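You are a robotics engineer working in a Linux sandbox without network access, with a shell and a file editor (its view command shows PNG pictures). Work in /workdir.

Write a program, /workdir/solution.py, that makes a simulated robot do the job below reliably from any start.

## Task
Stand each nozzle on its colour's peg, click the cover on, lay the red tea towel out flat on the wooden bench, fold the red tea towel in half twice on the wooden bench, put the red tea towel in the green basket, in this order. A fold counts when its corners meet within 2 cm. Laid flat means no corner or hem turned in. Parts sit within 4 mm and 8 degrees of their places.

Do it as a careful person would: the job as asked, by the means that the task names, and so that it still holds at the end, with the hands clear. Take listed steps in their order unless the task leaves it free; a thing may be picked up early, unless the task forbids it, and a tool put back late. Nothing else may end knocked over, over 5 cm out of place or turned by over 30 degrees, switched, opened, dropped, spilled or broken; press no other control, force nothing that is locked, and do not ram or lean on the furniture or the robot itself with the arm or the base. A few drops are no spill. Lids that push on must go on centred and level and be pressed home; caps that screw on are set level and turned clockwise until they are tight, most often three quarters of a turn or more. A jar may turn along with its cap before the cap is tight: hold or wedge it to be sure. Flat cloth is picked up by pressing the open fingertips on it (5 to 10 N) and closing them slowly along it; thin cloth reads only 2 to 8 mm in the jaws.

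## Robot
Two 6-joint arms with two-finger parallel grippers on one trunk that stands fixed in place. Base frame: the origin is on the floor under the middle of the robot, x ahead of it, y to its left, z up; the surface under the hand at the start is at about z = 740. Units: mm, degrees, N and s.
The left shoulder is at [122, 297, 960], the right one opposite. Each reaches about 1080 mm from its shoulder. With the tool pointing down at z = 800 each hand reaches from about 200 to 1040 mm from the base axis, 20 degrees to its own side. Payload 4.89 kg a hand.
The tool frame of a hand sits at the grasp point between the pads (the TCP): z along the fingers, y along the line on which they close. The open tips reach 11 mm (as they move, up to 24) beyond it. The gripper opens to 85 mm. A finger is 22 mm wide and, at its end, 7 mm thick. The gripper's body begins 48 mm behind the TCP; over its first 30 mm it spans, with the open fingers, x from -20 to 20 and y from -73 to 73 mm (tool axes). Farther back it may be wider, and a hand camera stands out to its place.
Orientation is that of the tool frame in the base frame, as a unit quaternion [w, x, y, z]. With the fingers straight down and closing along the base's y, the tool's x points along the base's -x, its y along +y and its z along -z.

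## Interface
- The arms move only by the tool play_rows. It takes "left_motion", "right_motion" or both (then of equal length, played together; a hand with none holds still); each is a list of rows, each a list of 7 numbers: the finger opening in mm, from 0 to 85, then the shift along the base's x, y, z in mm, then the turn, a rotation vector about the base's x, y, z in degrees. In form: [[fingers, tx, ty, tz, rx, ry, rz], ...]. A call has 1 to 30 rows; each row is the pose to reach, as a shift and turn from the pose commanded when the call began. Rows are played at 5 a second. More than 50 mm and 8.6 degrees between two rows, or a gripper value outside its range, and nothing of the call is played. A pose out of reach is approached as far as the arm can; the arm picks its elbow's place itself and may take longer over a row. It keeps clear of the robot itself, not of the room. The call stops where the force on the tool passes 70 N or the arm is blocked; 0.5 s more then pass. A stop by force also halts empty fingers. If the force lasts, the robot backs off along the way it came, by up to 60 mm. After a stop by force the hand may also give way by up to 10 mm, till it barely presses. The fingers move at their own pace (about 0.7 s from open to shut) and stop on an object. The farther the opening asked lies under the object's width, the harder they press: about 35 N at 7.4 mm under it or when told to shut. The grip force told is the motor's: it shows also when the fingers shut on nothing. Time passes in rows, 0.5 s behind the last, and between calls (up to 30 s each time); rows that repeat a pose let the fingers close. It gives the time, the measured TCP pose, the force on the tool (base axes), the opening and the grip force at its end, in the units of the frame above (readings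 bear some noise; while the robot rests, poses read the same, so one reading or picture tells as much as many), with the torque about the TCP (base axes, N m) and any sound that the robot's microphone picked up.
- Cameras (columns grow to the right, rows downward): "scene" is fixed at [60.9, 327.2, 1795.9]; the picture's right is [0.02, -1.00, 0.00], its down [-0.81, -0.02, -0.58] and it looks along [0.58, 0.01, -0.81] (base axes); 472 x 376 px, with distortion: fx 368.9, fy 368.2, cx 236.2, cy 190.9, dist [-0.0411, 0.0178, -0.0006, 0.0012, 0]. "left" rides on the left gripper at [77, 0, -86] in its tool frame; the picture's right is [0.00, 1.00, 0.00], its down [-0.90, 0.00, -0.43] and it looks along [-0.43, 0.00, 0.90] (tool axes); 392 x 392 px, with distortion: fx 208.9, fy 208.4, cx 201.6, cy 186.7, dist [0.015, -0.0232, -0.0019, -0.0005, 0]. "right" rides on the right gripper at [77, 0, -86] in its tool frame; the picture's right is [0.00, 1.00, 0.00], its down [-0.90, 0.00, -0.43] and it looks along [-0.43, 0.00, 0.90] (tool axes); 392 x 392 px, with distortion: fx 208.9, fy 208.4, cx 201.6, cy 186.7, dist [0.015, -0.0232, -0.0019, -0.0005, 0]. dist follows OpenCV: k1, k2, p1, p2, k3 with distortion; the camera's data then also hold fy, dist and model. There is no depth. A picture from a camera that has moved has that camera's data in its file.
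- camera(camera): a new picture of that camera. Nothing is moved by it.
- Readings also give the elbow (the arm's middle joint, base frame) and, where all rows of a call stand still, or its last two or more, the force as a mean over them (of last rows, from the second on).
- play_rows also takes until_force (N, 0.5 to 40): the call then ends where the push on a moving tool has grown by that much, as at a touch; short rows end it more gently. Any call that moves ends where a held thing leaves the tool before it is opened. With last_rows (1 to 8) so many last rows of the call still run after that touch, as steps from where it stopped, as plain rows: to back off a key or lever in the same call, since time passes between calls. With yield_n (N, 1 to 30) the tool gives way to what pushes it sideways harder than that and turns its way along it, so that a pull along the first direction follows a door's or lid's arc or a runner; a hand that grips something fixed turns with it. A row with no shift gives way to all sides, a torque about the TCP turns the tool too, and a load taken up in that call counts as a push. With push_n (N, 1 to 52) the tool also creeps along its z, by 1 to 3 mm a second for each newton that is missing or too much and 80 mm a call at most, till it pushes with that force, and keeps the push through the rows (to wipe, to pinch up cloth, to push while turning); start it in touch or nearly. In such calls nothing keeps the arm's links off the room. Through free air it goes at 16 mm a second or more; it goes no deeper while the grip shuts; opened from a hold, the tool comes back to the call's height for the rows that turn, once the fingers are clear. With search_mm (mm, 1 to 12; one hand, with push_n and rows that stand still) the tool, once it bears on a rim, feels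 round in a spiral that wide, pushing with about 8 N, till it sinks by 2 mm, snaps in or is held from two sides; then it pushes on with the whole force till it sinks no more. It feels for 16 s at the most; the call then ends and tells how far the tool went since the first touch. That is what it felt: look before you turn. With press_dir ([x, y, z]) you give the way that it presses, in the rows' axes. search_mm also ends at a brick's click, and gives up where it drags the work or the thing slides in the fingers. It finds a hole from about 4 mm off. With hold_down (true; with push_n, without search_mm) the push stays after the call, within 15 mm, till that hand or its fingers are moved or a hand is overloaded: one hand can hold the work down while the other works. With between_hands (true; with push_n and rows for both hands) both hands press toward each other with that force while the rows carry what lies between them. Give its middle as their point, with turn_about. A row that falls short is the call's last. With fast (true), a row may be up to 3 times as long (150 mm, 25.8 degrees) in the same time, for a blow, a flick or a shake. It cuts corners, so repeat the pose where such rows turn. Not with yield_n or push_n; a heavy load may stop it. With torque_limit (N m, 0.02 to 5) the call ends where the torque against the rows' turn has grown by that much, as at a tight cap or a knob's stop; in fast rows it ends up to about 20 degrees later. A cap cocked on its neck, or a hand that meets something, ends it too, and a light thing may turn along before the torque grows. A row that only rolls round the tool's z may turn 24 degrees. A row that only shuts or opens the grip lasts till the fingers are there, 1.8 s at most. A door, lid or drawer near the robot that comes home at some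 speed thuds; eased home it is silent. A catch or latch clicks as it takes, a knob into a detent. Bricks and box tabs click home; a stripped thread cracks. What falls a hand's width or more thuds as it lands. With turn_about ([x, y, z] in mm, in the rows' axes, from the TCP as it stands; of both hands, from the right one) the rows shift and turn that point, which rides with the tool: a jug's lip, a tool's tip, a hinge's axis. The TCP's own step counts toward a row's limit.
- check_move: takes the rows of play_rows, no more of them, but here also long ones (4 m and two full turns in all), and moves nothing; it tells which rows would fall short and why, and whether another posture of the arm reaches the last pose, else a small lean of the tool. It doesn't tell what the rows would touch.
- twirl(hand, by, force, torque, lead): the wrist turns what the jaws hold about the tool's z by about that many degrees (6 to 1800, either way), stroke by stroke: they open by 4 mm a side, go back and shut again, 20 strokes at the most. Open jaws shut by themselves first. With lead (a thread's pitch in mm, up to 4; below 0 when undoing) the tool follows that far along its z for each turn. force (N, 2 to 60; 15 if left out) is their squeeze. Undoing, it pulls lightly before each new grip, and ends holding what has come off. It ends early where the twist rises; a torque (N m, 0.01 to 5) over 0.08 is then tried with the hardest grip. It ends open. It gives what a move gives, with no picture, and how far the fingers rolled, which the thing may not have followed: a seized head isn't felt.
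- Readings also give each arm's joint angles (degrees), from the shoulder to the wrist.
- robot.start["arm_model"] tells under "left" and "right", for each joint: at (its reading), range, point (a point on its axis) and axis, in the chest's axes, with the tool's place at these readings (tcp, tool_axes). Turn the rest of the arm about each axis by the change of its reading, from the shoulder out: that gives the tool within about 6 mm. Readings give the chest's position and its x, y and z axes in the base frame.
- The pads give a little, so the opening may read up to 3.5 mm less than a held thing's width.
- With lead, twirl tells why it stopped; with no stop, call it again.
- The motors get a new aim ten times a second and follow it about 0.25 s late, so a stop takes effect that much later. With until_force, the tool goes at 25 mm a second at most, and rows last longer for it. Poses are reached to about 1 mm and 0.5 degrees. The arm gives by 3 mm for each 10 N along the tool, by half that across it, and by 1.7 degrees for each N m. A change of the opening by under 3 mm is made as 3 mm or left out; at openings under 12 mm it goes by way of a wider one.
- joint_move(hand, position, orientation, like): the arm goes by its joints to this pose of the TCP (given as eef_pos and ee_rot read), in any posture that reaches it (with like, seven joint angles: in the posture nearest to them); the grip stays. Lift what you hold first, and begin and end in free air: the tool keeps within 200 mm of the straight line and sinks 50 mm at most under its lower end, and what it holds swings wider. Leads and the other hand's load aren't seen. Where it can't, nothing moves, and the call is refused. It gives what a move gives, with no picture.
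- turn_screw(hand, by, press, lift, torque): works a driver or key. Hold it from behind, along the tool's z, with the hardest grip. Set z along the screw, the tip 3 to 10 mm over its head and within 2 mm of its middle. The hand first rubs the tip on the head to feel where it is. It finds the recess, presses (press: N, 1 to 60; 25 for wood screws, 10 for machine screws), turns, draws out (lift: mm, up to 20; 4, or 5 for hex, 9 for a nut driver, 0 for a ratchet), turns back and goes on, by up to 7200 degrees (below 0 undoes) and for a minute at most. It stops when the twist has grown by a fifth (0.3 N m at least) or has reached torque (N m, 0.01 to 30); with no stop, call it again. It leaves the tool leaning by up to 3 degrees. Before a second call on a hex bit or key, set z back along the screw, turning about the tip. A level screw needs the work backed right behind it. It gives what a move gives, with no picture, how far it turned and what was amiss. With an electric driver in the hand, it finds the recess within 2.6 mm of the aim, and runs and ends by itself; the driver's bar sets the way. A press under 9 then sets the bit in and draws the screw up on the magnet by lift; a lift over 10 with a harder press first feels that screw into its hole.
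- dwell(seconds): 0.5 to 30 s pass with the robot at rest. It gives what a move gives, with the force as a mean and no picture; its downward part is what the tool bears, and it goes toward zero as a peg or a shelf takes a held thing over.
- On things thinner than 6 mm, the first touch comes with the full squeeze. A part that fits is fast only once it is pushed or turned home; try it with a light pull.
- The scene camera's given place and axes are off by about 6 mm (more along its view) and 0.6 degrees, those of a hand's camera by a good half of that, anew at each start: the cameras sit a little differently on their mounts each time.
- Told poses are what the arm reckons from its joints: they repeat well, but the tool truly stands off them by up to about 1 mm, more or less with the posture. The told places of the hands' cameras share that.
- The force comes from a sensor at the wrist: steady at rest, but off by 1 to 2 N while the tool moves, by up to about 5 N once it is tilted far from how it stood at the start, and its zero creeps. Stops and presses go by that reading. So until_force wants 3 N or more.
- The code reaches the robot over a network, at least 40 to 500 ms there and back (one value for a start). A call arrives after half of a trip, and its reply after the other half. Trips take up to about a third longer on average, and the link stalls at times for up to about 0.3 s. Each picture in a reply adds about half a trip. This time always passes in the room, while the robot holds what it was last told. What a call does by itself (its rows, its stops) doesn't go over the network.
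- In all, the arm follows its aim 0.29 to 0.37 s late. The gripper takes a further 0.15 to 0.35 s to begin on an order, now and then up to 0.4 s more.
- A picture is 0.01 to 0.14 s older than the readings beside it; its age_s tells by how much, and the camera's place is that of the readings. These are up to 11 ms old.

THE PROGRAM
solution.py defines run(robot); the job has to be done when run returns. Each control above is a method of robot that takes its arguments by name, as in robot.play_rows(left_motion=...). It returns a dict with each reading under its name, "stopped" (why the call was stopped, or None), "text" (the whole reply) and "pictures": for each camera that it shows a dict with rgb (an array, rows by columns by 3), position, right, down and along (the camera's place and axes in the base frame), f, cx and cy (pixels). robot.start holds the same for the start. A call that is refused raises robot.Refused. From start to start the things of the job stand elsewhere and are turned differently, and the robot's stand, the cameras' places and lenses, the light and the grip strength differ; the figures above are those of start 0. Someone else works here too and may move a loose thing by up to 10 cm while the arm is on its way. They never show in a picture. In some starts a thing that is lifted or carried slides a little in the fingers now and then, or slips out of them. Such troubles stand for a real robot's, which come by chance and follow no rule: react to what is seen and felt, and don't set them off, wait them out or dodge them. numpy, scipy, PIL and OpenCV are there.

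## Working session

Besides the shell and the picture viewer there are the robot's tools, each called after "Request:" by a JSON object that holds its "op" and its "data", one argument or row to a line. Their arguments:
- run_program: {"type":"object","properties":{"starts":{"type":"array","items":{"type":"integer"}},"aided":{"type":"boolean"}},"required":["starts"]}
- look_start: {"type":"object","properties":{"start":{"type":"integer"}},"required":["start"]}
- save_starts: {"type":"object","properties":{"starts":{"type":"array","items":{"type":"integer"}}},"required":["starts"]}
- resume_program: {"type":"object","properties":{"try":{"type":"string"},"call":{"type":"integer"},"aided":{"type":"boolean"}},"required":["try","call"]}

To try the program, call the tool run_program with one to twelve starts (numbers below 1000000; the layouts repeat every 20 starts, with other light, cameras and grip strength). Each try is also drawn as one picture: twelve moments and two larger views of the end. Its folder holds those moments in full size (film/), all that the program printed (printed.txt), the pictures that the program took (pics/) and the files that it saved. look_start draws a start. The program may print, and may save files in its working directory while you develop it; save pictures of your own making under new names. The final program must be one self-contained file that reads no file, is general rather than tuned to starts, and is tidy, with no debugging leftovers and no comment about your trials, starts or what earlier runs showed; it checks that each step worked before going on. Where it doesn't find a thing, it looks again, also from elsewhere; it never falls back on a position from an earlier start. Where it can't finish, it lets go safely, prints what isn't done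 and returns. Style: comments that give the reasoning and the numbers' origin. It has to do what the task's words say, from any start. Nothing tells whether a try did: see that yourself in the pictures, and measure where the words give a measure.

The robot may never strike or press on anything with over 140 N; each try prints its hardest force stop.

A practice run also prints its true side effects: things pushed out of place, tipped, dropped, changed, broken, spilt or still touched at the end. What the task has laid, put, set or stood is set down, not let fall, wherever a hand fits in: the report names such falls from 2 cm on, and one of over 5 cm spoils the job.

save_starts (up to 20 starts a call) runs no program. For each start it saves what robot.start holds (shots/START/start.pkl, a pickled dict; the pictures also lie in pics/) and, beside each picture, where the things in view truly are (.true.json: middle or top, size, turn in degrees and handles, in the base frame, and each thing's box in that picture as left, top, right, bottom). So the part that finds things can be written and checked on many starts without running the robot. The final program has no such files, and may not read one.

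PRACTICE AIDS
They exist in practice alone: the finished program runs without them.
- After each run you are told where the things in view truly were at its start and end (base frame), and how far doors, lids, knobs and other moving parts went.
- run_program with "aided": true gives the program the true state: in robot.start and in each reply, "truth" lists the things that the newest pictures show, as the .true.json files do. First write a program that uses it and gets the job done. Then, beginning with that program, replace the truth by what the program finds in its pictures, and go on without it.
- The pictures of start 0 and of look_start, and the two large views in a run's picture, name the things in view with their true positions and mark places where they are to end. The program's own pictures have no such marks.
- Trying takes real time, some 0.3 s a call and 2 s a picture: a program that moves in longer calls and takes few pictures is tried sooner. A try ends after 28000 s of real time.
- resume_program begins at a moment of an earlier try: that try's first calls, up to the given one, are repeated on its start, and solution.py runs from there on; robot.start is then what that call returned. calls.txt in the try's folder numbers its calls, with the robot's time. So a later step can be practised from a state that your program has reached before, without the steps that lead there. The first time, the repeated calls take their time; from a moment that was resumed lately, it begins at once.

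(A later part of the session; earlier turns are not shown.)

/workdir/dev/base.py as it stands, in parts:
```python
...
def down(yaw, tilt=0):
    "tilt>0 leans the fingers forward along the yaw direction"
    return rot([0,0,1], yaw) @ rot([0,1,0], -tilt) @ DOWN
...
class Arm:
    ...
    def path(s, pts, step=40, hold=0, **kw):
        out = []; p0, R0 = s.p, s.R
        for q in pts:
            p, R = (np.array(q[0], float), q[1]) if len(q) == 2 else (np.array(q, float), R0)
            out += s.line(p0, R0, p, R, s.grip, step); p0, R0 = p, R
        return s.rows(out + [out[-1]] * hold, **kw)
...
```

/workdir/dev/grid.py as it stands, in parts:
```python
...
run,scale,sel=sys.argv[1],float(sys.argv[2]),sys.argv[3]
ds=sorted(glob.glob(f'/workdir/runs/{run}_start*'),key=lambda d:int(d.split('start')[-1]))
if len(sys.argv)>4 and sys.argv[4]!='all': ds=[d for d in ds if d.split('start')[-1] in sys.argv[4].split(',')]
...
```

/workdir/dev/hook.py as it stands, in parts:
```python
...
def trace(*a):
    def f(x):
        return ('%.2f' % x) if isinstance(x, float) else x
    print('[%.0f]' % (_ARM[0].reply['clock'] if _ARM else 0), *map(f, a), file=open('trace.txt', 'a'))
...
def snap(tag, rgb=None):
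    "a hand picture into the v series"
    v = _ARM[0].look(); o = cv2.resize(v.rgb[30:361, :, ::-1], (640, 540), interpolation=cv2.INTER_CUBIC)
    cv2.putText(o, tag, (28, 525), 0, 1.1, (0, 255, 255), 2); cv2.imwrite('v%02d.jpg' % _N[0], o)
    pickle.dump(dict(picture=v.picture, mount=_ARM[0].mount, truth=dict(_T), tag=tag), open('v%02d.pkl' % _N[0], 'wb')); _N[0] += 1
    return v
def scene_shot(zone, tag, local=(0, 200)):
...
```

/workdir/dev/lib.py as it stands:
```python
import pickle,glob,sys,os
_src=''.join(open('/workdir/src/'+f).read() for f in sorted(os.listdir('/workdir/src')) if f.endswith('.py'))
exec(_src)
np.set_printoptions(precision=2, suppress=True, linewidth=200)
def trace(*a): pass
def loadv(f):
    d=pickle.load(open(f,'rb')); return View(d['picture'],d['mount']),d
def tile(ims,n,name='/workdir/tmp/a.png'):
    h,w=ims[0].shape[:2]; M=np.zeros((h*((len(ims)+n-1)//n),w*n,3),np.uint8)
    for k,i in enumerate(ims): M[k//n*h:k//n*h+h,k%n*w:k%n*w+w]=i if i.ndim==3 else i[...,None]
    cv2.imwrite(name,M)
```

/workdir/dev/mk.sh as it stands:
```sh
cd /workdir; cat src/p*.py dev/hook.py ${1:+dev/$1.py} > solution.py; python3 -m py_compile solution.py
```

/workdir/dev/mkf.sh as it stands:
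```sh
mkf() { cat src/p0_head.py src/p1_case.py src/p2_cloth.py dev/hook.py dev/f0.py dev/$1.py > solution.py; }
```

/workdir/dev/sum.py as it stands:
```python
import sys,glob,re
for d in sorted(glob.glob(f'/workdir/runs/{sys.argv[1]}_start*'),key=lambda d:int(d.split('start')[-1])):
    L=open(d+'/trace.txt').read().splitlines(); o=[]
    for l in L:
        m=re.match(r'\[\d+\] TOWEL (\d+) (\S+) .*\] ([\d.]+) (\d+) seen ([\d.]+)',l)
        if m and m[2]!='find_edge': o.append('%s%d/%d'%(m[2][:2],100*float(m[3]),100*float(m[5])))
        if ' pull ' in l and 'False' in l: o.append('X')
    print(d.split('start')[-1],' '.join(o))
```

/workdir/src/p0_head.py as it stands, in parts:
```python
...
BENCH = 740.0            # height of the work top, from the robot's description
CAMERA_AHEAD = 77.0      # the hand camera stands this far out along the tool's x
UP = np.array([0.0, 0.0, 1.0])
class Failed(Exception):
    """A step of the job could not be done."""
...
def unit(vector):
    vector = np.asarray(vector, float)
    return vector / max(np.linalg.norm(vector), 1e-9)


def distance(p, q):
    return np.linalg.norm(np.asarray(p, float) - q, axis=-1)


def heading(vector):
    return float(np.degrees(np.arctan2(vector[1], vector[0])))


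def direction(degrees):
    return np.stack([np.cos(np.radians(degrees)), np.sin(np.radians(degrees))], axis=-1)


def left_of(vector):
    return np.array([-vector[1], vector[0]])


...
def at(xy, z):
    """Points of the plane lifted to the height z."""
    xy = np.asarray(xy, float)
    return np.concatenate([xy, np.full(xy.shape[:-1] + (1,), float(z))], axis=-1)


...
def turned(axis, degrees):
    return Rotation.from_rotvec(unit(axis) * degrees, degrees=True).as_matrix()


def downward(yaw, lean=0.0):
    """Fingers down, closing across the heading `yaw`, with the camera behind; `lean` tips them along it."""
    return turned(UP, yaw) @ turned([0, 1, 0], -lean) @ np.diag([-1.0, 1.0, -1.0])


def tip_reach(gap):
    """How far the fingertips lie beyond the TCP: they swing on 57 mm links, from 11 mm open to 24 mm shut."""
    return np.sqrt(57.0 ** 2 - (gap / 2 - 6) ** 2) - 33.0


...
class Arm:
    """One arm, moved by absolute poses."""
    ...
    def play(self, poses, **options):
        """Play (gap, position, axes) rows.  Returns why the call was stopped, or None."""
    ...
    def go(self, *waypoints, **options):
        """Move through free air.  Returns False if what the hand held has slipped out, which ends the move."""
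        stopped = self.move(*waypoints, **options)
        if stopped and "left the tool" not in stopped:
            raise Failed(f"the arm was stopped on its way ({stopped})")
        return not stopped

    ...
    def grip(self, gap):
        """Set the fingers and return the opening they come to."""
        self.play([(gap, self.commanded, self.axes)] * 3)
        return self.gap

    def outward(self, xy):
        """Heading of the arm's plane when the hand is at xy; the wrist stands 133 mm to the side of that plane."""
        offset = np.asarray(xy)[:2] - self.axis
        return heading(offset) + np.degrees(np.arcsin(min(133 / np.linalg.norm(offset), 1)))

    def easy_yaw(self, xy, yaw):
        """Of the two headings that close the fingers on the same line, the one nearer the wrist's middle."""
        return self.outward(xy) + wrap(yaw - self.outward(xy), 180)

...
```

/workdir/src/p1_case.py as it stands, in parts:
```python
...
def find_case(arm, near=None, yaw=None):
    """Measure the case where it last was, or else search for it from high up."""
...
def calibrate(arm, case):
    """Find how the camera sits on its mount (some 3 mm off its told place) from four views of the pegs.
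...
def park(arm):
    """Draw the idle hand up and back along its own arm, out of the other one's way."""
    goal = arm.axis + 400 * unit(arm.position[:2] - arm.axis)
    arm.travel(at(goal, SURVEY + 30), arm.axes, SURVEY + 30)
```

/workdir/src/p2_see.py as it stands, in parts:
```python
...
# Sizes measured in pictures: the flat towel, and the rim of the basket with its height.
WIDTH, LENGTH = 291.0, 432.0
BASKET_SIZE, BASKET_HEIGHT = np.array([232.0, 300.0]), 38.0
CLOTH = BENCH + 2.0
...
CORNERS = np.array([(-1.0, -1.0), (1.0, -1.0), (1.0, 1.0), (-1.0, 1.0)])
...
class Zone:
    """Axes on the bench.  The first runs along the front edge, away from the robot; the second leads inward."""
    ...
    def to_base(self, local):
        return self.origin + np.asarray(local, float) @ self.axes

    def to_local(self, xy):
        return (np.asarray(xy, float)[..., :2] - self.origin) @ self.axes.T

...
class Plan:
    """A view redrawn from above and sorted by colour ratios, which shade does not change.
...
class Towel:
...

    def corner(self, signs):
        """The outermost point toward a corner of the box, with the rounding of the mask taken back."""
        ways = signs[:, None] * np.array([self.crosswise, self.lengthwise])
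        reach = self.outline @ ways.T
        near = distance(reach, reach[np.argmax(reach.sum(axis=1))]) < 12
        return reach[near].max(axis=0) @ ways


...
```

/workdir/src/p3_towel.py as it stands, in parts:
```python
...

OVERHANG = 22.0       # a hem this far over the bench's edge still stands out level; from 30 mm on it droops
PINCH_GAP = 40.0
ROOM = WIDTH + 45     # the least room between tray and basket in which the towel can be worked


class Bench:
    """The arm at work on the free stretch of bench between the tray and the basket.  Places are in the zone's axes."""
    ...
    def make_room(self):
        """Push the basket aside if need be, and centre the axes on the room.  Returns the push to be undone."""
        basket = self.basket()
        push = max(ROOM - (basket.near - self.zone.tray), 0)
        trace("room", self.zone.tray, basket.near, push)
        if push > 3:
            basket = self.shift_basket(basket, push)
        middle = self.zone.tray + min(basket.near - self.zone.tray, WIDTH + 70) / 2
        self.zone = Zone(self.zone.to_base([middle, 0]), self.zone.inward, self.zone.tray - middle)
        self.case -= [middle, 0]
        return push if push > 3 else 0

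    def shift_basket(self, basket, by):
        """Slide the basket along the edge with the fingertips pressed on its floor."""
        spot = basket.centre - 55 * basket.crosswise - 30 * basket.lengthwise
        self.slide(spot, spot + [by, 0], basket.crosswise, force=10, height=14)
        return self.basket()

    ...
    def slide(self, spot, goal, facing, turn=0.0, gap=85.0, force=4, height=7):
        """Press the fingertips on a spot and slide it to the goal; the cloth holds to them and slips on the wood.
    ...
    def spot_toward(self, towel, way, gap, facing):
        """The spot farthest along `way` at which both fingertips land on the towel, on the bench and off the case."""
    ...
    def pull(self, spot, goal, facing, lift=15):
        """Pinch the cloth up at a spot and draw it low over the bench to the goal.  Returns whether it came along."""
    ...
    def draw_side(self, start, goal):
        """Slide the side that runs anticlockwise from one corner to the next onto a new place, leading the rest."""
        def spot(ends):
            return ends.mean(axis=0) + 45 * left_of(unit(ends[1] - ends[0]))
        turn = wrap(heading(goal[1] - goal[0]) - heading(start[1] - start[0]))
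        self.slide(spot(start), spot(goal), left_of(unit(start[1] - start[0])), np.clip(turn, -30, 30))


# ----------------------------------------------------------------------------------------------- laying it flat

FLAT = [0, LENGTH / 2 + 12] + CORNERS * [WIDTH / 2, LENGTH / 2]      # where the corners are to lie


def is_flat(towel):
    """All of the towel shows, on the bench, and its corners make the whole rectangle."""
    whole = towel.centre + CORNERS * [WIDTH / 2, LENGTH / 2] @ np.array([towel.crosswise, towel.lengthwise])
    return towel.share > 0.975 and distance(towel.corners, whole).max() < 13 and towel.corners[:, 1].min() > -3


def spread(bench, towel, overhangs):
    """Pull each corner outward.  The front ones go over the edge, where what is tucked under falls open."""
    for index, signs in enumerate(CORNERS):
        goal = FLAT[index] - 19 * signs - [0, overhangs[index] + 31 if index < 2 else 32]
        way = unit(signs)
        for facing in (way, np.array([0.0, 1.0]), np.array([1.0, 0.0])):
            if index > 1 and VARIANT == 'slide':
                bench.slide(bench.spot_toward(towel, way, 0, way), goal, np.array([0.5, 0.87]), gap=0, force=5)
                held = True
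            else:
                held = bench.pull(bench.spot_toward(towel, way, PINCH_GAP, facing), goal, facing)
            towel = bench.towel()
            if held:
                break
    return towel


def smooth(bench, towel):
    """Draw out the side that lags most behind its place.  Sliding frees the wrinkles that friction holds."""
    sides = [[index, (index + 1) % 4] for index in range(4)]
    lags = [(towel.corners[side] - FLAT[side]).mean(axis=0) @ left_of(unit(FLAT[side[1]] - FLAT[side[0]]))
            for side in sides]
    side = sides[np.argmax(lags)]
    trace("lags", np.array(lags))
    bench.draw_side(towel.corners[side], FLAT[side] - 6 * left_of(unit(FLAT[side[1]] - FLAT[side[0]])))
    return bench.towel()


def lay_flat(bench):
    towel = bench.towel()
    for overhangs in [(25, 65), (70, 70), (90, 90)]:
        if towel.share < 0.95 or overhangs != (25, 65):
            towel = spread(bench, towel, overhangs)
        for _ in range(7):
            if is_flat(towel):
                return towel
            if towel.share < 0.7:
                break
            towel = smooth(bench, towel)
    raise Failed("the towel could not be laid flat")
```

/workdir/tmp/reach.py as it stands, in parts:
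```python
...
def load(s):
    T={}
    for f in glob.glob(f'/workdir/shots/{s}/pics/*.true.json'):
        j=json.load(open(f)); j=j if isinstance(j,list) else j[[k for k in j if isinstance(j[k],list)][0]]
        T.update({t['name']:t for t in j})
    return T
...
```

```bash
cd /workdir && python3 - <<'E'
s=open('src/p2_see.py').read()
s=s.replace("WIDTH, LENGTH = 291.0, 432.0","WIDTH, LENGTH = 292.0, 431.0").replace("np.array([232.0, 300.0])","np.array([241.0, 308.0])")
s=s.replace('''"""The outermost point toward a corner of the box, with the rounding of the mask taken back."""''','''"""The outermost point toward a corner of the box, without the mask's rounding and the picture's blur."""''')
s=s.replace("return reach[near].max(axis=0) @ ways","return (reach[near].max(axis=0) - [0.5, 2]) @ ways")
open('src/p2_see.py','w').write(s)

s=open('src/p0_head.py').read()
s=s.replace('''    def easy_yaw(''','''    def reaches(self, position, axes):
        """Whether the pose can be reached with the elbow still a little bent; the lengths are the arm model's."""
        wrist = position - 242 * axes[:, 2] - at(self.axis, SHOULDER)
        ahead = at(direction(self.outward(wrist[:2] + self.axis)), 0)
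        forearm_end = wrist - 100 * unit(np.cross(axes[:, 2], np.cross(UP, ahead)))
        return np.hypot(forearm_end @ ahead, forearm_end[2]) < 810

    def easy_yaw(''')
s=s.replace('''CAMERA_AHEAD = 77.0''','''SHOULDER = 960.0         # height of the shoulders
CAMERA_AHEAD = 77.0''')
s=s.replace('''def tip_reach(gap):''','''def sideways(yaw, pitch, skew=0.0, roll=0.0):
    """A hand whose jaws lie in the plane of a cloth that runs away along `yaw` and `pitch` degrees downward.

    `skew` turns the fingers to the left within that plane.  The camera is on the right, or with a roll of -180
    on the left.
    """
    across = at(direction(yaw + 90), 0)
    return turned(across, pitch) @ turned(UP, skew) @ turned(across, -90) @ downward(yaw + 90) @ turned(UP, roll)


def tip_reach(gap):''')
open('src/p0_head.py','w').write(s)

s=open('src/p3_towel.py').read()
s=s.replace('''OVERHANG = 22.0       # a hem this far over the bench's edge still stands out level; from 30 mm on it droops
PINCH_GAP = 40.0
ROOM = WIDTH + 45     # the least room between tray and basket in which the towel can be worked
''','''OVERHANG = 20.0       # a hem this far over the bench's edge still stands out level; from 28 mm on it droops
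PINCH_GAP = 40.0
TRAY_ROOM = 30.0      # kept free between towel and tray, since the first fold pushes the towel that far
''')
s=s.replace('''        push = max(ROOM - (basket.near - self.zone.tray), 0)
''','''        middle = self.zone.tray + TRAY_ROOM + WIDTH / 2
        push = middle + WIDTH / 2 + 4 - basket.near
''').replace('''            basket = self.shift_basket(basket, push)
        middle = self.zone.tray + min(basket.near - self.zone.tray, WIDTH + 70) / 2
''','''            self.shift_basket(basket, push)
''').replace("and centre the axes on the room.","and centre the axes on the towel's place.")
a=s.index("        for facing in (way, np.array"); b=s.index("def smooth")
s=s[:a]+'''        if index < 2:
            # A pinch can miss, so it is tried with the fingers closing along the diagonal and along each hem.
            for facing in (way, np.array([0.0, 1.0]), np.array([1.0, 0.0])):
                held = bench.pull(bench.spot_toward(towel, way, PINCH_GAP, facing), goal, facing)
                towel = bench.towel()
                if held:
                    break
        else:
            bench.slide(bench.spot_toward(towel, way, 0, way), goal, direction(60), gap=0, force=5)
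            towel = bench.towel()
    return towel


'''+s[b:]
a=s.index("def lay_flat")
s=s[:a]+'''def lay_flat(bench):
    """Pull the corners out and smooth the towel, until the whole rectangle shows."""
    towel = bench.towel()
    for attempt in range(5):
        if attempt or towel.share < 0.9:
            towel = spread(bench, towel, (70, 70) if attempt else (25, 65))
        for count in range(7):
            if is_flat(towel):
                return towel
            # Sliding does not bring out a corner that is turned in; another round over the edge does.
            if towel.share < 0.7 or count > 1 and worst_corner(towel) > 24:
                break
            towel = smooth(bench, towel)
    raise Failed("the towel could not be laid flat")
'''
a=s.index("def is_flat"); b=s.index("def spread")
s=s[:a]+'''def worst_corner(towel):
    """How far a corner lies from that of the whole rectangle."""
    whole = towel.centre + CORNERS * [WIDTH / 2, LENGTH / 2] @ np.array([towel.crosswise, towel.lengthwise])
    return distance(towel.corners, whole).max()


def is_flat(towel):
    return towel.share > 0.975 and worst_corner(towel) < 13 and towel.corners[:, 1].min() > -3


'''+s[b:]
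s=s.replace('''        self.slide(spot(start), spot(goal), left_of(unit(start[1] - start[0])), np.clip(turn, -30, 30))
''','''        self.slide(spot(start), spot(goal), left_of(unit(start[1] - start[0])), np.clip(turn, -30, 30))

    def overhang(self, towel, middle, overhang=OVERHANG):
        """Slide the towel until its front hem stands out evenly over the edge, with its middle at this place."""
        for _ in range(4):
            half = distance(*towel.corners[:2]) / 2
            goal = np.array([[middle - half, -overhang], [middle + half, -overhang]])
            off = towel.corners[:2] - goal
            if np.abs(off[:, 1]).max() < 3.5 and abs(off[:, 0].mean()) < 8:
                break
            if off[:, 1].min() < -12:
                # Cloth cannot be pushed far, so the rear hem leads it back in.
                self.draw_side(towel.corners[2:], goal[::-1] + [0, towel.length + 15])
            else:
                self.draw_side(towel.corners[:2], goal)
            towel = self.towel()
        return towel

    # Working from the front

    def tips(self, spot, height, pitch, roll=0.0, skew=0.0):
        """The pose with the shut fingertips this high over a spot, pointing inward and `pitch` degrees down."""
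        axes = sideways(self.zone.inward, pitch, skew, roll)
        return at(self.zone.to_base(spot), BENCH + height) - tip_reach(0) * axes[:, 2], axes

    def way_to_front(self, along, roll):
        """From above to a level hand in front of the bench; the wrist rolls on the way."""
        return [self.tips((along, -60), 200, 90), self.tips((along, -60), 140, 55, roll / 2),
                self.tips((along, -70), 60, LEVEL, roll)]

    def take_hem(self, along, roll=0.0):
        """Take the overhanging hem by its faces, with the fingertips just off the edge.  Returns the opening."""
        arm = self.arm
        arm.go(*self.way_to_front(along, roll), gap=60, rest=0)
        arm.go(self.tips((along, -70), -3, LEVEL, roll), self.tips((along, -TIP_ROOM), -1, LEVEL, roll), step=20)
        arm.play([(gap, arm.commanded, arm.axes) for gap in (45, 30, 20, 10, 0, 0, 0)])
        trace("hem", along, arm.gap, arm.force)
        return arm.gap

    def leave_front(self, along, height, roll=0.0):
        self.arm.go(self.tips((along, -70), height, LEVEL, roll), step=15, rest=0)
        self.arm.go(*self.way_to_front(along, roll)[::-1], rest=0)

    def laying_pitch(self, spot):
        """Fingers that lean back past the vertical lay a hem down best, if the arm reaches that far."""
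        return next((pitch for pitch in range(100, 70, -5) if self.arm.reaches(*self.tips(spot + WIPE, 10, pitch))), 70)

    def let_down(self, spot, height, pitch):
        """Open, and wipe the upright hem down flat with the finger behind it."""
        self.arm.grip(24)
        self.arm.go(self.tips(spot + WIPE, height + 4, pitch), self.tips(spot + WIPE, 100, pitch), step=15, rest=0)
''')
s=s.replace('''TRAY_ROOM = 30.0 ''','''TIP_ROOM = 2.0        # kept between the fingertips and the edge
LEVEL = 15.0          # pitch of a hand that takes a hem from the front
WIPE = np.array([0.0, 35.0])
TRAY_ROOM = 30.0 ''')
open('src/p3_towel.py','w').write(s)
E
cat > src/p4_fold.py <<'E'


# ------------------------------------------------------------------------------------------ folding, and basket

def turn_corner_over(bench, towel):
    """Take the far front corner and turn it over, like a page, onto the near one."""
    arm = bench.arm
    # The stiff hem pushes the lower corner 30 mm ahead of it and a little outward.
    start, end = towel.corners[1, 0] - 20, towel.corners[0, 0] + 20 - 30
    if bench.take_hem(start, roll=-180) < 0.8:
        arm.grip(60)
        bench.leave_front(start, 0, roll=-180)
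        return False
    radius, arc = (start - end) / 2, []
    for share in np.linspace(0, 1, 13)[1:]:
        cos, sin = direction(180 * share)
        spot = (end + radius * (1 + cos), -TIP_ROOM - 6 * share)
        arc.append(bench.tips(spot, 0.85 * radius * sin + 14 * share, LEVEL, roll=-180 * (1 - share)))
    arm.go(*arc[:-1], step=25); snap("turn")
    held = arm.go(*arc[-1:], step=25)
    arm.grip(16)
    bench.leave_front(end, 14)
    return held


def hang_and_lay(bench, along):
    """Hang the towel from its doubled front hem, so that the fold runs all the way down, and draw it back in."""
    arm, lane = bench.arm, bench.zone.tray + 20 + WIDTH / 4
    if bench.take_hem(along) < 0.8:
        arm.grip(60)
        bench.leave_front(along, 0)
        return False
    end = np.array([lane, LENGTH - OVERHANG - 14])
    pitch = bench.laying_pitch(end)
    lift = [bench.tips((along, 5), 30, 35), bench.tips((along, 30), 100, 90), bench.tips((lane, 60), 280, 90),
            bench.tips((lane, 40), LENGTH + 24, 90), bench.tips((lane, -50), LENGTH + 24, 90)]
    # It is lowered in front of the bench and comes in over the edge, which sweeps both layers straight.
    draw = [bench.tips((lane, -50), 40, 90), bench.tips((lane, 20), 40, 90), bench.tips((lane, 100), 30, 90),
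            bench.tips(end - [0, 30], 30, (90 + pitch) / 2), bench.tips(end, 6, pitch)]
    held = arm.go(*lift, step=25, rest=3) and arm.go(*draw, step=20)
    trace("hung", held, arm.gap, pitch, arm.position - draw[-1][0])
    bench.let_down(end, 6, pitch)
    return held


def first_fold(bench, towel):
    towel = bench.overhang(towel, 0)
    turn_corner_over(bench, towel)
    towel = bench.towel()
    hang_and_lay(bench, towel.tip(direction(-150))[0] + WIDTH / 4)
    return bench.towel()


def second_fold(bench, towel):
    """Carry the strip's front end in an arc onto its rear end."""
    arm = bench.arm
    towel = bench.overhang(towel, bench.zone.tray + 20 + WIDTH / 4)
    start = np.array([towel.corners[:2, 0].mean(), -TIP_ROOM])
    end = towel.corners[2:].mean(axis=0) - [0, 30]
    bench.take_hem(start[0])
    pitch, arc = bench.laying_pitch(end), []
    for share in np.linspace(0, 1, 13)[1:]:
        cos, sin = direction(180 * share)
        gone = (1 - cos) / 2
        arc.append(bench.tips(start + (end - start) * gone, 170 * sin + 10 * gone, np.interp(share, [0, 0.4], [LEVEL, pitch])))
    arm.go(*arc[:-1], step=25); snap("arc")
    held = arm.go(*arc[-1:], step=25)
    trace("arc", held, arm.gap, pitch, arm.position - arc[-1][0])
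    bench.let_down(end, 10, pitch)
    return bench.towel()


def open_end_to_front(bench, towel):
    """Turn the folded towel round, so that the hand can hold all four layers where they end."""
    middle = np.array([0.0, 160.0])
    bench.slide(towel.centre, middle, towel.crosswise, turn=90 - heading(towel.lengthwise))
    bench.slide(middle, middle, direction(90), turn=180)
    return bench.overhang(bench.towel(), 0, OVERHANG + 6)


def into_basket(bench, towel, basket):
    """Take the folded towel by its overhanging end and lay it along the basket, far end first."""
    arm, zone = bench.arm, bench.zone
    # Turned 6 degrees and set 10 mm toward the robot it still lies on the floor, and asks less of the arm's reach.
    yaw = heading(basket.lengthwise @ zone.axes) + 6
    centre = zone.to_base(basket.centre - 10 * basket.crosswise)

    def pose(ahead, height, pitch, skew):
        axes = sideways(yaw, pitch, skew)
        return at(centre + ahead * direction(yaw), BENCH + height) - tip_reach(0) * axes[:, 2], axes

    laying = [(90, 290, 30), (105, 245, 30), (90, 205, 30), (50, 165, 30), (-70, 60, 55), (-92, 30, 60)]
    skew = next((skew for skew in range(0, 30, 5) if all(arm.reaches(*pose(*step, skew)) for step in laying)), 30)
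    along, room = towel.corners[:2, 0].mean(), TIP_ROOM + 11 * np.sin(np.radians(skew))
    # The lower finger comes up the bench's side and scoops up any layer that droops.
    arm.go(*bench.way_to_front(along, 0), gap=50, rest=0)
    arm.go(bench.tips((along, -70), 0, LEVEL, skew=skew), bench.tips((along, 9 - room), 0, LEVEL, skew=skew),
           bench.tips((along, 9 - room), 16, LEVEL, skew=skew), step=15)
    snap("scoop")
    arm.play([(gap, arm.commanded, arm.axes) for gap in (40, 30, 20, 10, 0, 0, 0)])
    trace("scoop", skew, arm.gap, arm.force, arm.reply["left_joint angles"])
    lift = [bench.tips((along, 15), 55, 45, skew=skew), bench.tips((along, 120), 210, 50, skew=skew),
            bench.tips((along, 160), 290, 45, skew=skew)]
    held = arm.go(*lift, *[pose(*step, skew) for step in laying[:2]], step=25, rest=5)
    scene_shot(zone, "over", basket.centre)
    held = held and arm.go(*[pose(*step, skew) for step in laying[2:]], step=15)
    trace("laid", held, arm.gap, arm.force, arm.position - pose(*laying[-1], skew)[0], arm.reply["left_joint angles"])
    scene_shot(zone, "down", basket.centre)
    arm.grip(24)
    back = arm.commanded - 45 * arm.axes[:, 2]
    arm.go((back, None), (back + 120 * UP, None), step=15, rest=0)
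E
python3 - <<'E'
s=open('/workdir/src/p2_see.py').read()
s=s.replace('''    def corner(self, signs):''','''    def tip(self, way):
        return self.outline[np.argmax(self.outline @ way)]

    def corner(self, signs):''')
open('/workdir/src/p2_see.py','w').write(s)
E
cat > dev/t2.py <<'E'
def run(robot):
    arm = Arm(robot, "left")
    park(Arm(robot, "right"))
    case = find_case(arm); calibrate(arm, case); case = find_case(arm, case.centre)
    bench = Bench(arm, case)
    pushed = bench.make_room()
    towel = lay_flat(bench)
    towel = first_fold(bench, towel)
    towel = second_fold(bench, towel)
    if pushed: bench.shift_basket(bench.basket(), -pushed)
    towel = open_end_to_front(bench, bench.towel())
    basket = bench.basket()
    into_basket(bench, bench.towel(), basket)
    basket = bench.basket(); snap('end')
    w = _T['red tea towel']; trace('END', (bench.zone.to_local(w['own_corners']) - basket.centre).round().astype(int).tolist(), w['lies_open'], w['top_z'])
E
sh dev/mk.sh t2
```

```text
(no output)
```

Request:
{"op": "run_program", "data": {
  "starts": [0,1,2,3,5,11],
  "aided": true
}}

```text
start 0: the program ran to its end; ended at 436 s after 160 calls; force stops 0; side effects: none; picture: runs/029_start0/film.png
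truly, at the start (base frame, mm): red piping nozzle middle [477.0, 197.0, 766.0], turned -135.0 degrees; orange piping nozzle middle [368.0, 222.0, 766.0], turned -135.0 degrees; yellow piping nozzle middle [544.0, 130.0, 766.0], turned -135.0 degrees; green piping nozzle middle [410.0, 264.0, 766.0], turned -135.0 degrees; blue piping nozzle middle [502.0, 88.0, 766.0], turned -135.0 degrees; purple piping nozzle middle [435.0, 155.0, 766.0], turned -135.0 degrees; case cover middle [504.0, 334.0, 784.0], turned -135.0 degrees; red tea towel middle [741.0, 460.0, 759.0], its own corners [[838.0, 461.0, 741.0], [822.0, 387.0, 741.0], [622.0, 502.0, 741.0], [749.0, 606.0, 741.0]], 26% lying open; wooden bench top [890.0, 327.0, 740.0], turned -135.0 degrees; towel basket top [979.0, 673.0, 744.0], turned -162.0 degrees; nozzle leaflet middle [830.0, -63.0, 873.0], turned -139.0 degrees; nozzle tray middle [511.0, 231.0, 746.0], turned -135.0 degrees; nozzle case middle [614.0, 224.0, 765.0], turned -135.0 degrees
truly, at the end (base frame, mm): red piping nozzle middle [477.0, 197.0, 766.0], turned -135.0 degrees; orange piping nozzle middle [368.0, 222.0, 766.0], turned -135.0 degrees; yellow piping nozzle middle [544.0, 130.0, 766.0], turned -135.0 degrees; green piping nozzle middle [410.0, 264.0, 766.0], turned -135.0 degrees; blue piping nozzle middle [502.0, 88.0, 766.0], turned -135.0 degrees; purple piping nozzle middle [435.0, 155.0, 766.0], turned -135.0 degrees; case cover middle [504.0, 334.0, 784.0], turned -135.0 degrees; red tea towel middle [953.0, 702.0, 752.0], its own corners [[969.0, 791.0, 766.0], [949.0, 796.0, 779.0], [981.0, 736.0, 748.0], [947.0, 769.0, 747.0]], 24% lying open; wooden bench top [890.0, 327.0, 740.0], turned -135.0 degrees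; towel basket top [979.0, 672.0, 744.0], turned -162.0 degrees; green basket middle [979.0, 672.0, 760.0], turned -162.0 degrees
truly, parts that move: door lever turns from 0 (shut) to 40 (open) degrees: -0 at the start, -0 to -0 on the way, -0 at the end

start 1: the program crashed; ended at 38 s after 25 calls; force stops 0; side effects: none; picture: runs/029_start1/film.png
truly, at the start (base frame, mm): red piping nozzle middle [548.0, 127.0, 766.0], turned -135.0 degrees; orange piping nozzle middle [438.0, 151.0, 766.0], turned -135.0 degrees; yellow piping nozzle middle [615.0, 59.0, 766.0], turned -135.0 degrees; green piping nozzle middle [481.0, 194.0, 766.0], turned -135.0 degrees; blue piping nozzle middle [573.0, 17.0, 766.0], turned -135.0 degrees; purple piping nozzle middle [506.0, 84.0, 766.0], turned -135.0 degrees; case cover middle [575.0, 264.0, 784.0], turned -135.0 degrees; red tea towel middle [812.0, 389.0, 759.0], its own corners [[909.0, 390.0, 741.0], [893.0, 317.0, 741.0], [693.0, 431.0, 741.0], [820.0, 535.0, 741.0]], 26% lying open; wooden bench top [960.0, 256.0, 740.0], turned -135.0 degrees; towel basket top [1059.0, 611.0, 744.0], turned -147.0 degrees; nozzle case middle [685.0, 153.0, 765.0], turned -135.0 degrees; nozzle tray middle [582.0, 161.0, 746.0], turned -135.0 degrees
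truly, at the end (base frame, mm): red piping nozzle middle [548.0, 127.0, 766.0], turned -135.0 degrees; orange piping nozzle middle [438.0, 151.0, 766.0], turned -135.0 degrees; yellow piping nozzle middle [615.0, 59.0, 766.0], turned -135.0 degrees; green piping nozzle middle [481.0, 194.0, 766.0], turned -135.0 degrees; blue piping nozzle middle [573.0, 17.0, 766.0], turned -135.0 degrees; purple piping nozzle middle [506.0, 84.0, 766.0], turned -135.0 degrees; case cover middle [575.0, 264.0, 784.0], turned -135.0 degrees; red tea towel middle [812.0, 389.0, 759.0], its own corners [[909.0, 390.0, 741.0], [893.0, 317.0, 741.0], [693.0, 431.0, 741.0], [820.0, 535.0, 741.0]], 26% lying open; wooden bench top [960.0, 256.0, 740.0], turned -135.0 degrees
Traceback (most recent call last):
  File "solution.py", line 1266, in run
    pushed = bench.make_room()
  File "solution.py", line 887, in make_room
    basket = self.basket()
  File "solution.py", line 883, in basket
    raise Failed("the basket was not found")
<run_path>.Failed: the basket was not found

start 2: the program ran to its end; ended at 470 s after 184 calls; force stops 0; side effects: none; picture: runs/029_start2/film.png
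truly, at the start (base frame, mm): red piping nozzle middle [477.0, 339.0, 766.0], turned -135.0 degrees; orange piping nozzle middle [368.0, 363.0, 766.0], turned -135.0 degrees; yellow piping nozzle middle [544.0, 272.0, 766.0], turned -135.0 degrees; green piping nozzle middle [410.0, 406.0, 766.0], turned -135.0 degrees; blue piping nozzle middle [502.0, 229.0, 766.0], turned -135.0 degrees; purple piping nozzle middle [435.0, 296.0, 766.0], turned -135.0 degrees; case cover middle [504.0, 476.0, 784.0], turned -135.0 degrees; red tea towel middle [741.0, 601.0, 759.0], its own corners [[838.0, 602.0, 741.0], [822.0, 529.0, 741.0], [622.0, 643.0, 741.0], [749.0, 747.0, 741.0]], 26% lying open; wooden bench top [890.0, 468.0, 740.0], turned -135.0 degrees; towel basket top [915.0, 792.0, 744.0], turned -145.0 degrees; nozzle tray middle [511.0, 373.0, 746.0], turned -135.0 degrees; nozzle case middle [614.0, 366.0, 765.0], turned -135.0 degrees; nozzle leaflet middle [868.0, 74.0, 873.0], turned -138.0 degrees
truly, at the end (base frame, mm): red piping nozzle middle [477.0, 339.0, 766.0], turned -135.0 degrees; orange piping nozzle middle [368.0, 363.0, 766.0], turned -135.0 degrees; yellow piping nozzle middle [544.0, 272.0, 766.0], turned -135.0 degrees; green piping nozzle middle [410.0, 406.0, 766.0], turned -135.0 degrees; blue piping nozzle middle [502.0, 229.0, 766.0], turned -135.0 degrees; purple piping nozzle middle [435.0, 296.0, 766.0], turned -135.0 degrees; case cover middle [504.0, 476.0, 784.0], turned -135.0 degrees; red tea towel middle [695.0, 640.0, 749.0], its own corners [[622.0, 767.0, 762.0], [678.0, 745.0, 743.0], [667.0, 747.0, 748.0], [740.0, 575.0, 750.0]], 22% lying open; wooden bench top [890.0, 468.0, 740.0], turned -135.0 degrees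; towel basket top [915.0, 791.0, 744.0], turned -145.0 degrees; green basket middle [915.0, 791.0, 760.0], turned -145.0 degrees

start 3: the program ran to its end; ended at 470 s after 174 calls; force stops 0; side effects: none; picture: runs/029_start3/film.png
truly, at the start (base frame, mm): red piping nozzle middle [477.0, 197.0, 766.0], turned -135.0 degrees; orange piping nozzle middle [368.0, 222.0, 766.0], turned -135.0 degrees; yellow piping nozzle middle [544.0, 130.0, 766.0], turned -135.0 degrees; green piping nozzle middle [410.0, 264.0, 766.0], turned -135.0 degrees; blue piping nozzle middle [502.0, 88.0, 766.0], turned -135.0 degrees; purple piping nozzle middle [435.0, 155.0, 766.0], turned -135.0 degrees; case cover middle [504.0, 334.0, 784.0], turned -135.0 degrees; red tea towel middle [741.0, 460.0, 759.0], its own corners [[838.0, 461.0, 741.0], [822.0, 387.0, 741.0], [622.0, 502.0, 741.0], [749.0, 606.0, 741.0]], 26% lying open; wooden bench top [890.0, 327.0, 740.0], turned -135.0 degrees; towel basket top [1032.0, 706.0, 744.0], turned -139.0 degrees; nozzle leaflet middle [855.0, -64.0, 873.0], turned -138.0 degrees; nozzle case middle [614.0, 224.0, 765.0], turned -135.0 degrees; nozzle tray middle [511.0, 231.0, 746.0], turned -135.0 degrees
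truly, at the end (base frame, mm): red piping nozzle middle [477.0, 197.0, 766.0], turned -135.0 degrees; orange piping nozzle middle [368.0, 222.0, 766.0], turned -135.0 degrees; yellow piping nozzle middle [544.0, 130.0, 766.0], turned -135.0 degrees; green piping nozzle middle [410.0, 264.0, 766.0], turned -135.0 degrees; blue piping nozzle middle [502.0, 88.0, 766.0], turned -135.0 degrees; purple piping nozzle middle [435.0, 155.0, 766.0], turned -135.0 degrees; case cover middle [504.0, 334.0, 784.0], turned -135.0 degrees; red tea towel middle [1007.0, 703.0, 756.0], its own corners [[1014.0, 797.0, 751.0], [983.0, 830.0, 745.0], [985.0, 794.0, 750.0], [1080.0, 693.0, 759.0]], 21% lying open; wooden bench top [890.0, 327.0, 740.0], turned -135.0 degrees; towel basket top [1032.0, 706.0, 744.0], turned -139.0 degrees
truly, parts that move: door lever turns from 0 (shut) to 40 (open) degrees: -0 at the start, -0 to -0 on the way, -0 at the end

start 5: the program crashed; ended at 244 s after 100 calls; force stops 0; side effects: tips towel on the floor; picture: runs/029_start5/film.png
truly, at the start (base frame, mm): red piping nozzle middle [513.0, 91.0, 766.0], turned -135.0 degrees; orange piping nozzle middle [403.0, 116.0, 766.0], turned -135.0 degrees; yellow piping nozzle middle [580.0, 24.0, 766.0], turned -135.0 degrees; green piping nozzle middle [445.0, 158.0, 766.0], turned -135.0 degrees; blue piping nozzle middle [537.0, -18.0, 766.0], turned -135.0 degrees; purple piping nozzle middle [470.0, 49.0, 766.0], turned -135.0 degrees; case cover middle [540.0, 228.0, 784.0], turned -135.0 degrees; red tea towel middle [777.0, 354.0, 759.0], its own corners [[874.0, 355.0, 741.0], [857.0, 281.0, 741.0], [657.0, 396.0, 741.0], [785.0, 500.0, 741.0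]], 26% lying open; wooden bench top [925.0, 221.0, 740.0], turned -135.0 degrees; towel basket top [989.0, 544.0, 744.0], turned -133.0 degrees; nozzle case middle [650.0, 118.0, 765.0], turned -135.0 degrees; nozzle tray middle [547.0, 125.0, 746.0], turned -135.0 degrees; nozzle leaflet middle [896.0, -212.0, 873.0], turned -135.0 degrees
truly, at the end (base frame, mm): red piping nozzle middle [513.0, 91.0, 766.0], turned -135.0 degrees; orange piping nozzle middle [403.0, 116.0, 766.0], turned -135.0 degrees; yellow piping nozzle middle [580.0, 24.0, 766.0], turned -135.0 degrees; green piping nozzle middle [445.0, 158.0, 766.0], turned -135.0 degrees; blue piping nozzle middle [537.0, -18.0, 766.0], turned -135.0 degrees; purple piping nozzle middle [470.0, 49.0, 766.0], turned -135.0 degrees; case cover middle [540.0, 228.0, 784.0], turned -135.0 degrees; red tea towel middle [584.0, 512.0, 13.0], its own corners [[724.0, 642.0, 1.0], [597.0, 709.0, 1.0], [445.0, 362.0, 1.0], [569.0, 465.0, 4.0]], 33% lying open; wooden bench top [925.0, 221.0, 740.0], turned -135.0 degrees; towel basket top [989.0, 544.0, 744.0], turned -133.0 degrees; nozzle case middle [650.0, 118.0, 765.0], turned -135.0 degrees
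Traceback (most recent call last):
  File "solution.py", line 1269, in run
    towel = second_fold(bench, towel)
  File "solution.py", line 1144, in second_fold
    towel = bench.overhang(towel, bench.zone.tray + 20 + WIDTH / 4)
  File "solution.py", line 992, in overhang
    towel = self.towel()
  File "solution.py", line 873, in towel
    return Towel(Plan(view, self.zone))
  File "solution.py", line 1226, in _tinit2
    _tinit(t, plan); z = plan.zone; tag = sys._getframe(2).f_code.co_name[:9]
    ~~~~~~^^^^^^^^^
  File "solution.py", line 742, in __init__
    raise Failed("the towel was not found")
<run_path>.Failed: the towel was not found

start 11: the program ran to its end; ended at 434 s after 190 calls; force stops 0; side effects: none; picture: runs/029_start11/film.png
truly, at the start (base frame, mm): red piping nozzle middle [583.0, 233.0, 766.0], turned -135.0 degrees; orange piping nozzle middle [474.0, 257.0, 766.0], turned -135.0 degrees; yellow piping nozzle middle [651.0, 165.0, 766.0], turned -135.0 degrees; green piping nozzle middle [516.0, 300.0, 766.0], turned -135.0 degrees; blue piping nozzle middle [608.0, 123.0, 766.0], turned -135.0 degrees; purple piping nozzle middle [541.0, 190.0, 766.0], turned -135.0 degrees; case cover middle [610.0, 370.0, 784.0], turned -135.0 degrees; red tea towel middle [846.0, 495.0, 759.0], its own corners [[944.0, 497.0, 741.0], [928.0, 422.0, 741.0], [731.0, 543.0, 741.0], [847.0, 643.0, 741.0]], 26% lying open; wooden bench top [996.0, 362.0, 740.0], turned -135.0 degrees; towel basket top [1039.0, 665.0, 744.0], turned -111.0 degrees; nozzle tray middle [617.0, 267.0, 746.0], turned -135.0 degrees; nozzle case middle [721.0, 260.0, 765.0], turned -135.0 degrees
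truly, at the end (base frame, mm): red piping nozzle middle [583.0, 233.0, 766.0], turned -135.0 degrees; orange piping nozzle middle [474.0, 257.0, 766.0], turned -135.0 degrees; yellow piping nozzle middle [651.0, 165.0, 766.0], turned -135.0 degrees; green piping nozzle middle [516.0, 300.0, 766.0], turned -135.0 degrees; blue piping nozzle middle [608.0, 123.0, 766.0], turned -135.0 degrees; purple piping nozzle middle [541.0, 190.0, 766.0], turned -135.0 degrees; case cover middle [610.0, 370.0, 784.0], turned -135.0 degrees; red tea towel middle [1001.0, 647.0, 756.0], its own corners [[1047.0, 556.0, 747.0], [1105.0, 638.0, 758.0], [1124.0, 709.0, 745.0], [1097.0, 580.0, 749.0]], 26% lying open; wooden bench top [996.0, 362.0, 740.0], turned -135.0 degrees; towel basket top [1039.0, 664.0, 744.0], turned -111.0 degrees; green basket middle [1039.0, 664.0, 760.0], turned -111.0 degrees
```

```bash
cd /workdir && cat > dev/from.py <<'E'
"usage: from.py run scale tag count [starts] : views from the one before the first with this tag"
import sys,glob,cv2,numpy as np,os,pickle
run,scale,tag,n=sys.argv[1],float(sys.argv[2]),sys.argv[3],int(sys.argv[4])
ds=sorted(glob.glob(f'/workdir/runs/{run}_start*'),key=lambda d:int(d.split('start')[-1]))
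if len(sys.argv)>5: ds=[d for d in ds if d.split('start')[-1] in sys.argv[5].split(',')]
rows=[]
for d in ds:
    fs=sorted(glob.glob(d+'/v*.jpg'),key=lambda f:int(os.path.basename(f)[1:-4])); k=[i for i,f in enumerate(fs) if os.path.exists(f[:-3]+'pkl') and pickle.load(open(f[:-3]+'pkl','rb'))['tag'].startswith(tag)]
    if not k: continue
    ims=[]
    for f in fs[max(k[0]-1,0):k[0]-1+n]:
        im=cv2.imread(f); cv2.putText(im,d.split('start')[-1]+'/'+os.path.basename(f)[1:-4],(5,34),0,1.2,(255,255,0),3)
        ims.append(cv2.resize(im,None,fx=scale,fy=scale,interpolation=cv2.INTER_AREA))
    rows.append(ims)
h,w=rows[0][0].shape[:2]; M=np.zeros((h*len(rows),w*max(map(len,rows)),3),np.uint8)
for y,r in enumerate(rows):
    for x,i in enumerate(r): M[y*h:y*h+h,x*w:x*w+w]=cv2.resize(i,(w,h))
cv2.imwrite('/workdir/tmp/a.png',M); print(M.shape)
E
python3 dev/from.py 029 0.33 turn 9; python3 dev/sum.py 029; for s in 0 2 3 5 11; do echo $s; grep -E "TOWEL [0-9]+ (overhang|first_fol|second_fo)|hem|hung|arc" runs/029_start$s/trace.txt | sed -E 's/seen.*//' | head -8; done
```

```text
(534, 1899, 3)
0 __26/24 la26/24 sp46/42 sp45/41 sp73/70 sp98/98 sm99/99 ov98/97 ov98/96 ov95/92 ov89/87 fi51/50 fi45/44 ov46/45 ov46/45 se24/23 ru24/23 op24/23 ov24/23 ru24/23
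1 __26/23
2 __26/25 la26/24 sp50/47 sp45/42 sp77/75 sp98/98 sm99/99 ov98/99 ov99/98 ov98/96 ov95/93 fi95/93 fi44/42 ov44/43 ov43/42 ov43/42 ov43/42 se21/21 ru21/21 op22/21 ov22/21 ov22/21 ov22/21 ov22/21 ru22/21
3 __26/24 la26/24 sp49/46 X sp50/47 sp46/42 sp76/74 sp98/98 sm98/99 ov98/98 ov97/96 ov95/93 ov93/91 fi92/91 fi43/42 ov41/40 ov41/39 ov41/39 ov41/39 se21/21 ru21/21 op22/21 ov22/20 ov22/20 ov21/20 ru21/20
5 __26/25 la26/25 sp48/46 sp46/44 sp75/74 sp96/97 sm99/101 ov99/99 ov97/96 ov93/94 ov90/89 fi90/89 fi89/48 ov42/39
11 __26/22 la26/24 sp44/41 sp44/41 sp74/70 sp94/94 sm98/98 sm99/99 ov99/98 ov97/96 ov94/93 ov90/88 fi65/64 fi48/29 ov31/28 ov28/26 ov28/25 ov26/23 se19/19 ru19/19 op23/23 ov24/23 ov24/22 ov23/22 ov23/22 ru23/21
0
[139] TOWEL 7 overhang [[149, 413], [-137, 415], [-148, -17], [138, -11]] [3, 1, -7, -10] 0.98 7 
[152] TOWEL 8 overhang [[148, 408], [-137, 409], [-147, -23], [140, -14]] [3, 1, -10, -12] 0.98 7 
[164] TOWEL 9 overhang [[150, 395], [-135, 401], [-150, -15], [134, -6]] [3, 1, -27, -27] 0.95 6 
[176] TOWEL 10 overhang [[148, 381], [-136, 386], [-149, -9], [131, -2]] [3, 1, -45, -41] 0.89 6 
[192] hem 123.46 3.50 [-5.   9.9  2. ]
[211] TOWEL 12 first_fol [[97, 272], [-101, 374], [-148, -7], [-138, 28]] [5, 1, -46, 6] 0.51 33 
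[237] hem -89.00 8.00 [-1.   4.9  3.1]
[257] hung True 2.40 100 [ 0.  -0.8  2. ]
2
[143] TOWEL 7 overhang [[154, 419], [-136, 417], [-144, -13], [149, -12]] [1, 1, 2, -4] 0.98 6 
[155] TOWEL 8 overhang [[154, 415], [-137, 412], [-144, -15], [148, -13]] [1, 1, -8, -8] 0.99 6 
[167] TOWEL 9 overhang [[152, 408], [-140, 404], [-143, -22], [148, -15]] [1, 1, -13, -14] 0.98 6 
[180] TOWEL 10 overhang [[150, 400], [-141, 395], [-144, -15], [145, -5]] [1, 1, -27, -28] 0.95 6 
[195] hem 127.48 0.00 [-3.3 -2.1 -0.1]
[208] TOWEL 11 first_fol [[150, 400], [-141, 395], [-144, -15], [144, -6]] [1, 1, -27, -29] 0.95 6 
[229] hem -75.00 3.10 [-4.3 -0.1  2.6]
[249] hung True 2.40 100 [-0.   0.3 -0. ]
3
[150] TOWEL 8 overhang [[146, 417], [-146, 409], [-145, -20], [146, -13]] [5, 1, -6, -7] 0.98 8 
[162] TOWEL 9 overhang [[145, 412], [-146, 403], [-145, -24], [147, -14]] [5, 1, -12, -10] 0.97 7 
[175] TOWEL 10 overhang [[144, 408], [-146, 398], [-144, -17], [147, -15]] [5, 1, -25, -15] 0.95 6 
[188] TOWEL 11 overhang [[142, 395], [-148, 387], [-148, -16], [142, -6]] [5, 1, -36, -31] 0.93 6 
[209] hem 126.52 7.10 [-2.1  0.  -4.9]
[228] TOWEL 13 first_fol [[142, 395], [-148, 387], [-145, -19], [142, -8]] [5, 1, -36, -31] 0.92 6 
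[244] hem -73.00 8.00 [-5.   3.1 -5.6]
[265] hung True 2.00 100 [0.7 0.1 2.9]
5
[124] TOWEL 7 overhang [[149, 419], [-144, 412], [-145, -14], [147, -12]] [1, 1, -10, -9] 0.99 6 
[136] TOWEL 8 overhang [[148, 412], [-144, 403], [-145, -17], [148, -13]] [1, 1, -20, -13] 0.97 6 
[147] TOWEL 9 overhang [[145, 400], [-147, 392], [-148, -13], [142, -6]] [1, 1, -32, -29] 0.93 6 
[159] TOWEL 10 overhang [[145, 388], [-147, 379], [-146, -7], [142, 0]] [1, 1, -46, -42] 0.90 5 
[174] hem 126.57 0.00 [-0.2  1.  -1.1]
[187] TOWEL 11 first_fol [[154, 377], [-141, 377], [-148, -8], [138, -3]] [1, 1, -48, -52] 0.90 6 
[203] hem -77.00 1.60 [ 0.   1.2 -1.5]
[206] hung False 0.40 100 [-262.2  271.7   84.1]
11
[130] TOWEL 8 overhang [[138, 422], [-150, 414], [-141, -15], [150, -12]] [2, 1, -11, 0] 0.99 6 
[141] TOWEL 9 overhang [[136, 411], [-152, 403], [-145, -23], [144, -16]] [2, 1, -15, -12] 0.97 6 
[153] TOWEL 10 overhang [[136, 400], [-151, 394], [-147, -14], [141, -6]] [2, 1, -28, -29] 0.94 6 
[164] TOWEL 11 overhang [[135, 388], [-152, 380], [-145, -8], [141, -2]] [2, 1, -43, -42] 0.90 6 
[178] hem 121.67 1.20 [-0.9  2.   1.1]
[195] TOWEL 13 first_fol [[141, 293], [-138, 377], [-146, -3], [-20, -37]] [2, 1, -44, 17] 0.65 29 
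[210] hem -77.00 6.40 [-6.7  6.   3.1]
[230] hung True 4.40 90 [0.9 0.1 6.4]
```

```bash
cd /workdir && cat > tmp/c7.py <<'E'
exec(open('/workdir/dev/lib.py').read())
ims=[]
for f in sorted(glob.glob('/workdir/runs/029_start1/b*.pkl'))[:2]+sorted(glob.glob('/workdir/runs/029_start0/b*.pkl')):
    v,d=loadv(f); z=Zone(*d['zone']); p=Plan(v,z,778); print(f,p.green.sum()/BASKET_SIZE.prod())
    o=p.rgb[:,:,::-1].copy(); o[p.green&~ndimage.binary_erosion(p.green,iterations=2)]=(0,0,255); ims.append(cv2.resize(o,None,fx=.4,fy=.4))
tile(ims,5)
E
python3 tmp/c7.py
```

```text
/workdir/runs/029_start1/b034.pkl 0.0046613137899444955
/workdir/runs/029_start1/b035.pkl 0.0
/workdir/runs/029_start0/b035.pkl 0.9943148138168885
/workdir/runs/029_start0/b047.pkl 0.994718973972086
/workdir/runs/029_start0/b328.pkl 0.9905291803632053
/workdir/runs/029_start0/b340.pkl 0.9892628118769198
/workdir/runs/029_start0/b387.pkl 0.9896939160424637
/workdir/runs/029_start0/b434.pkl 0.9910141725494422
```

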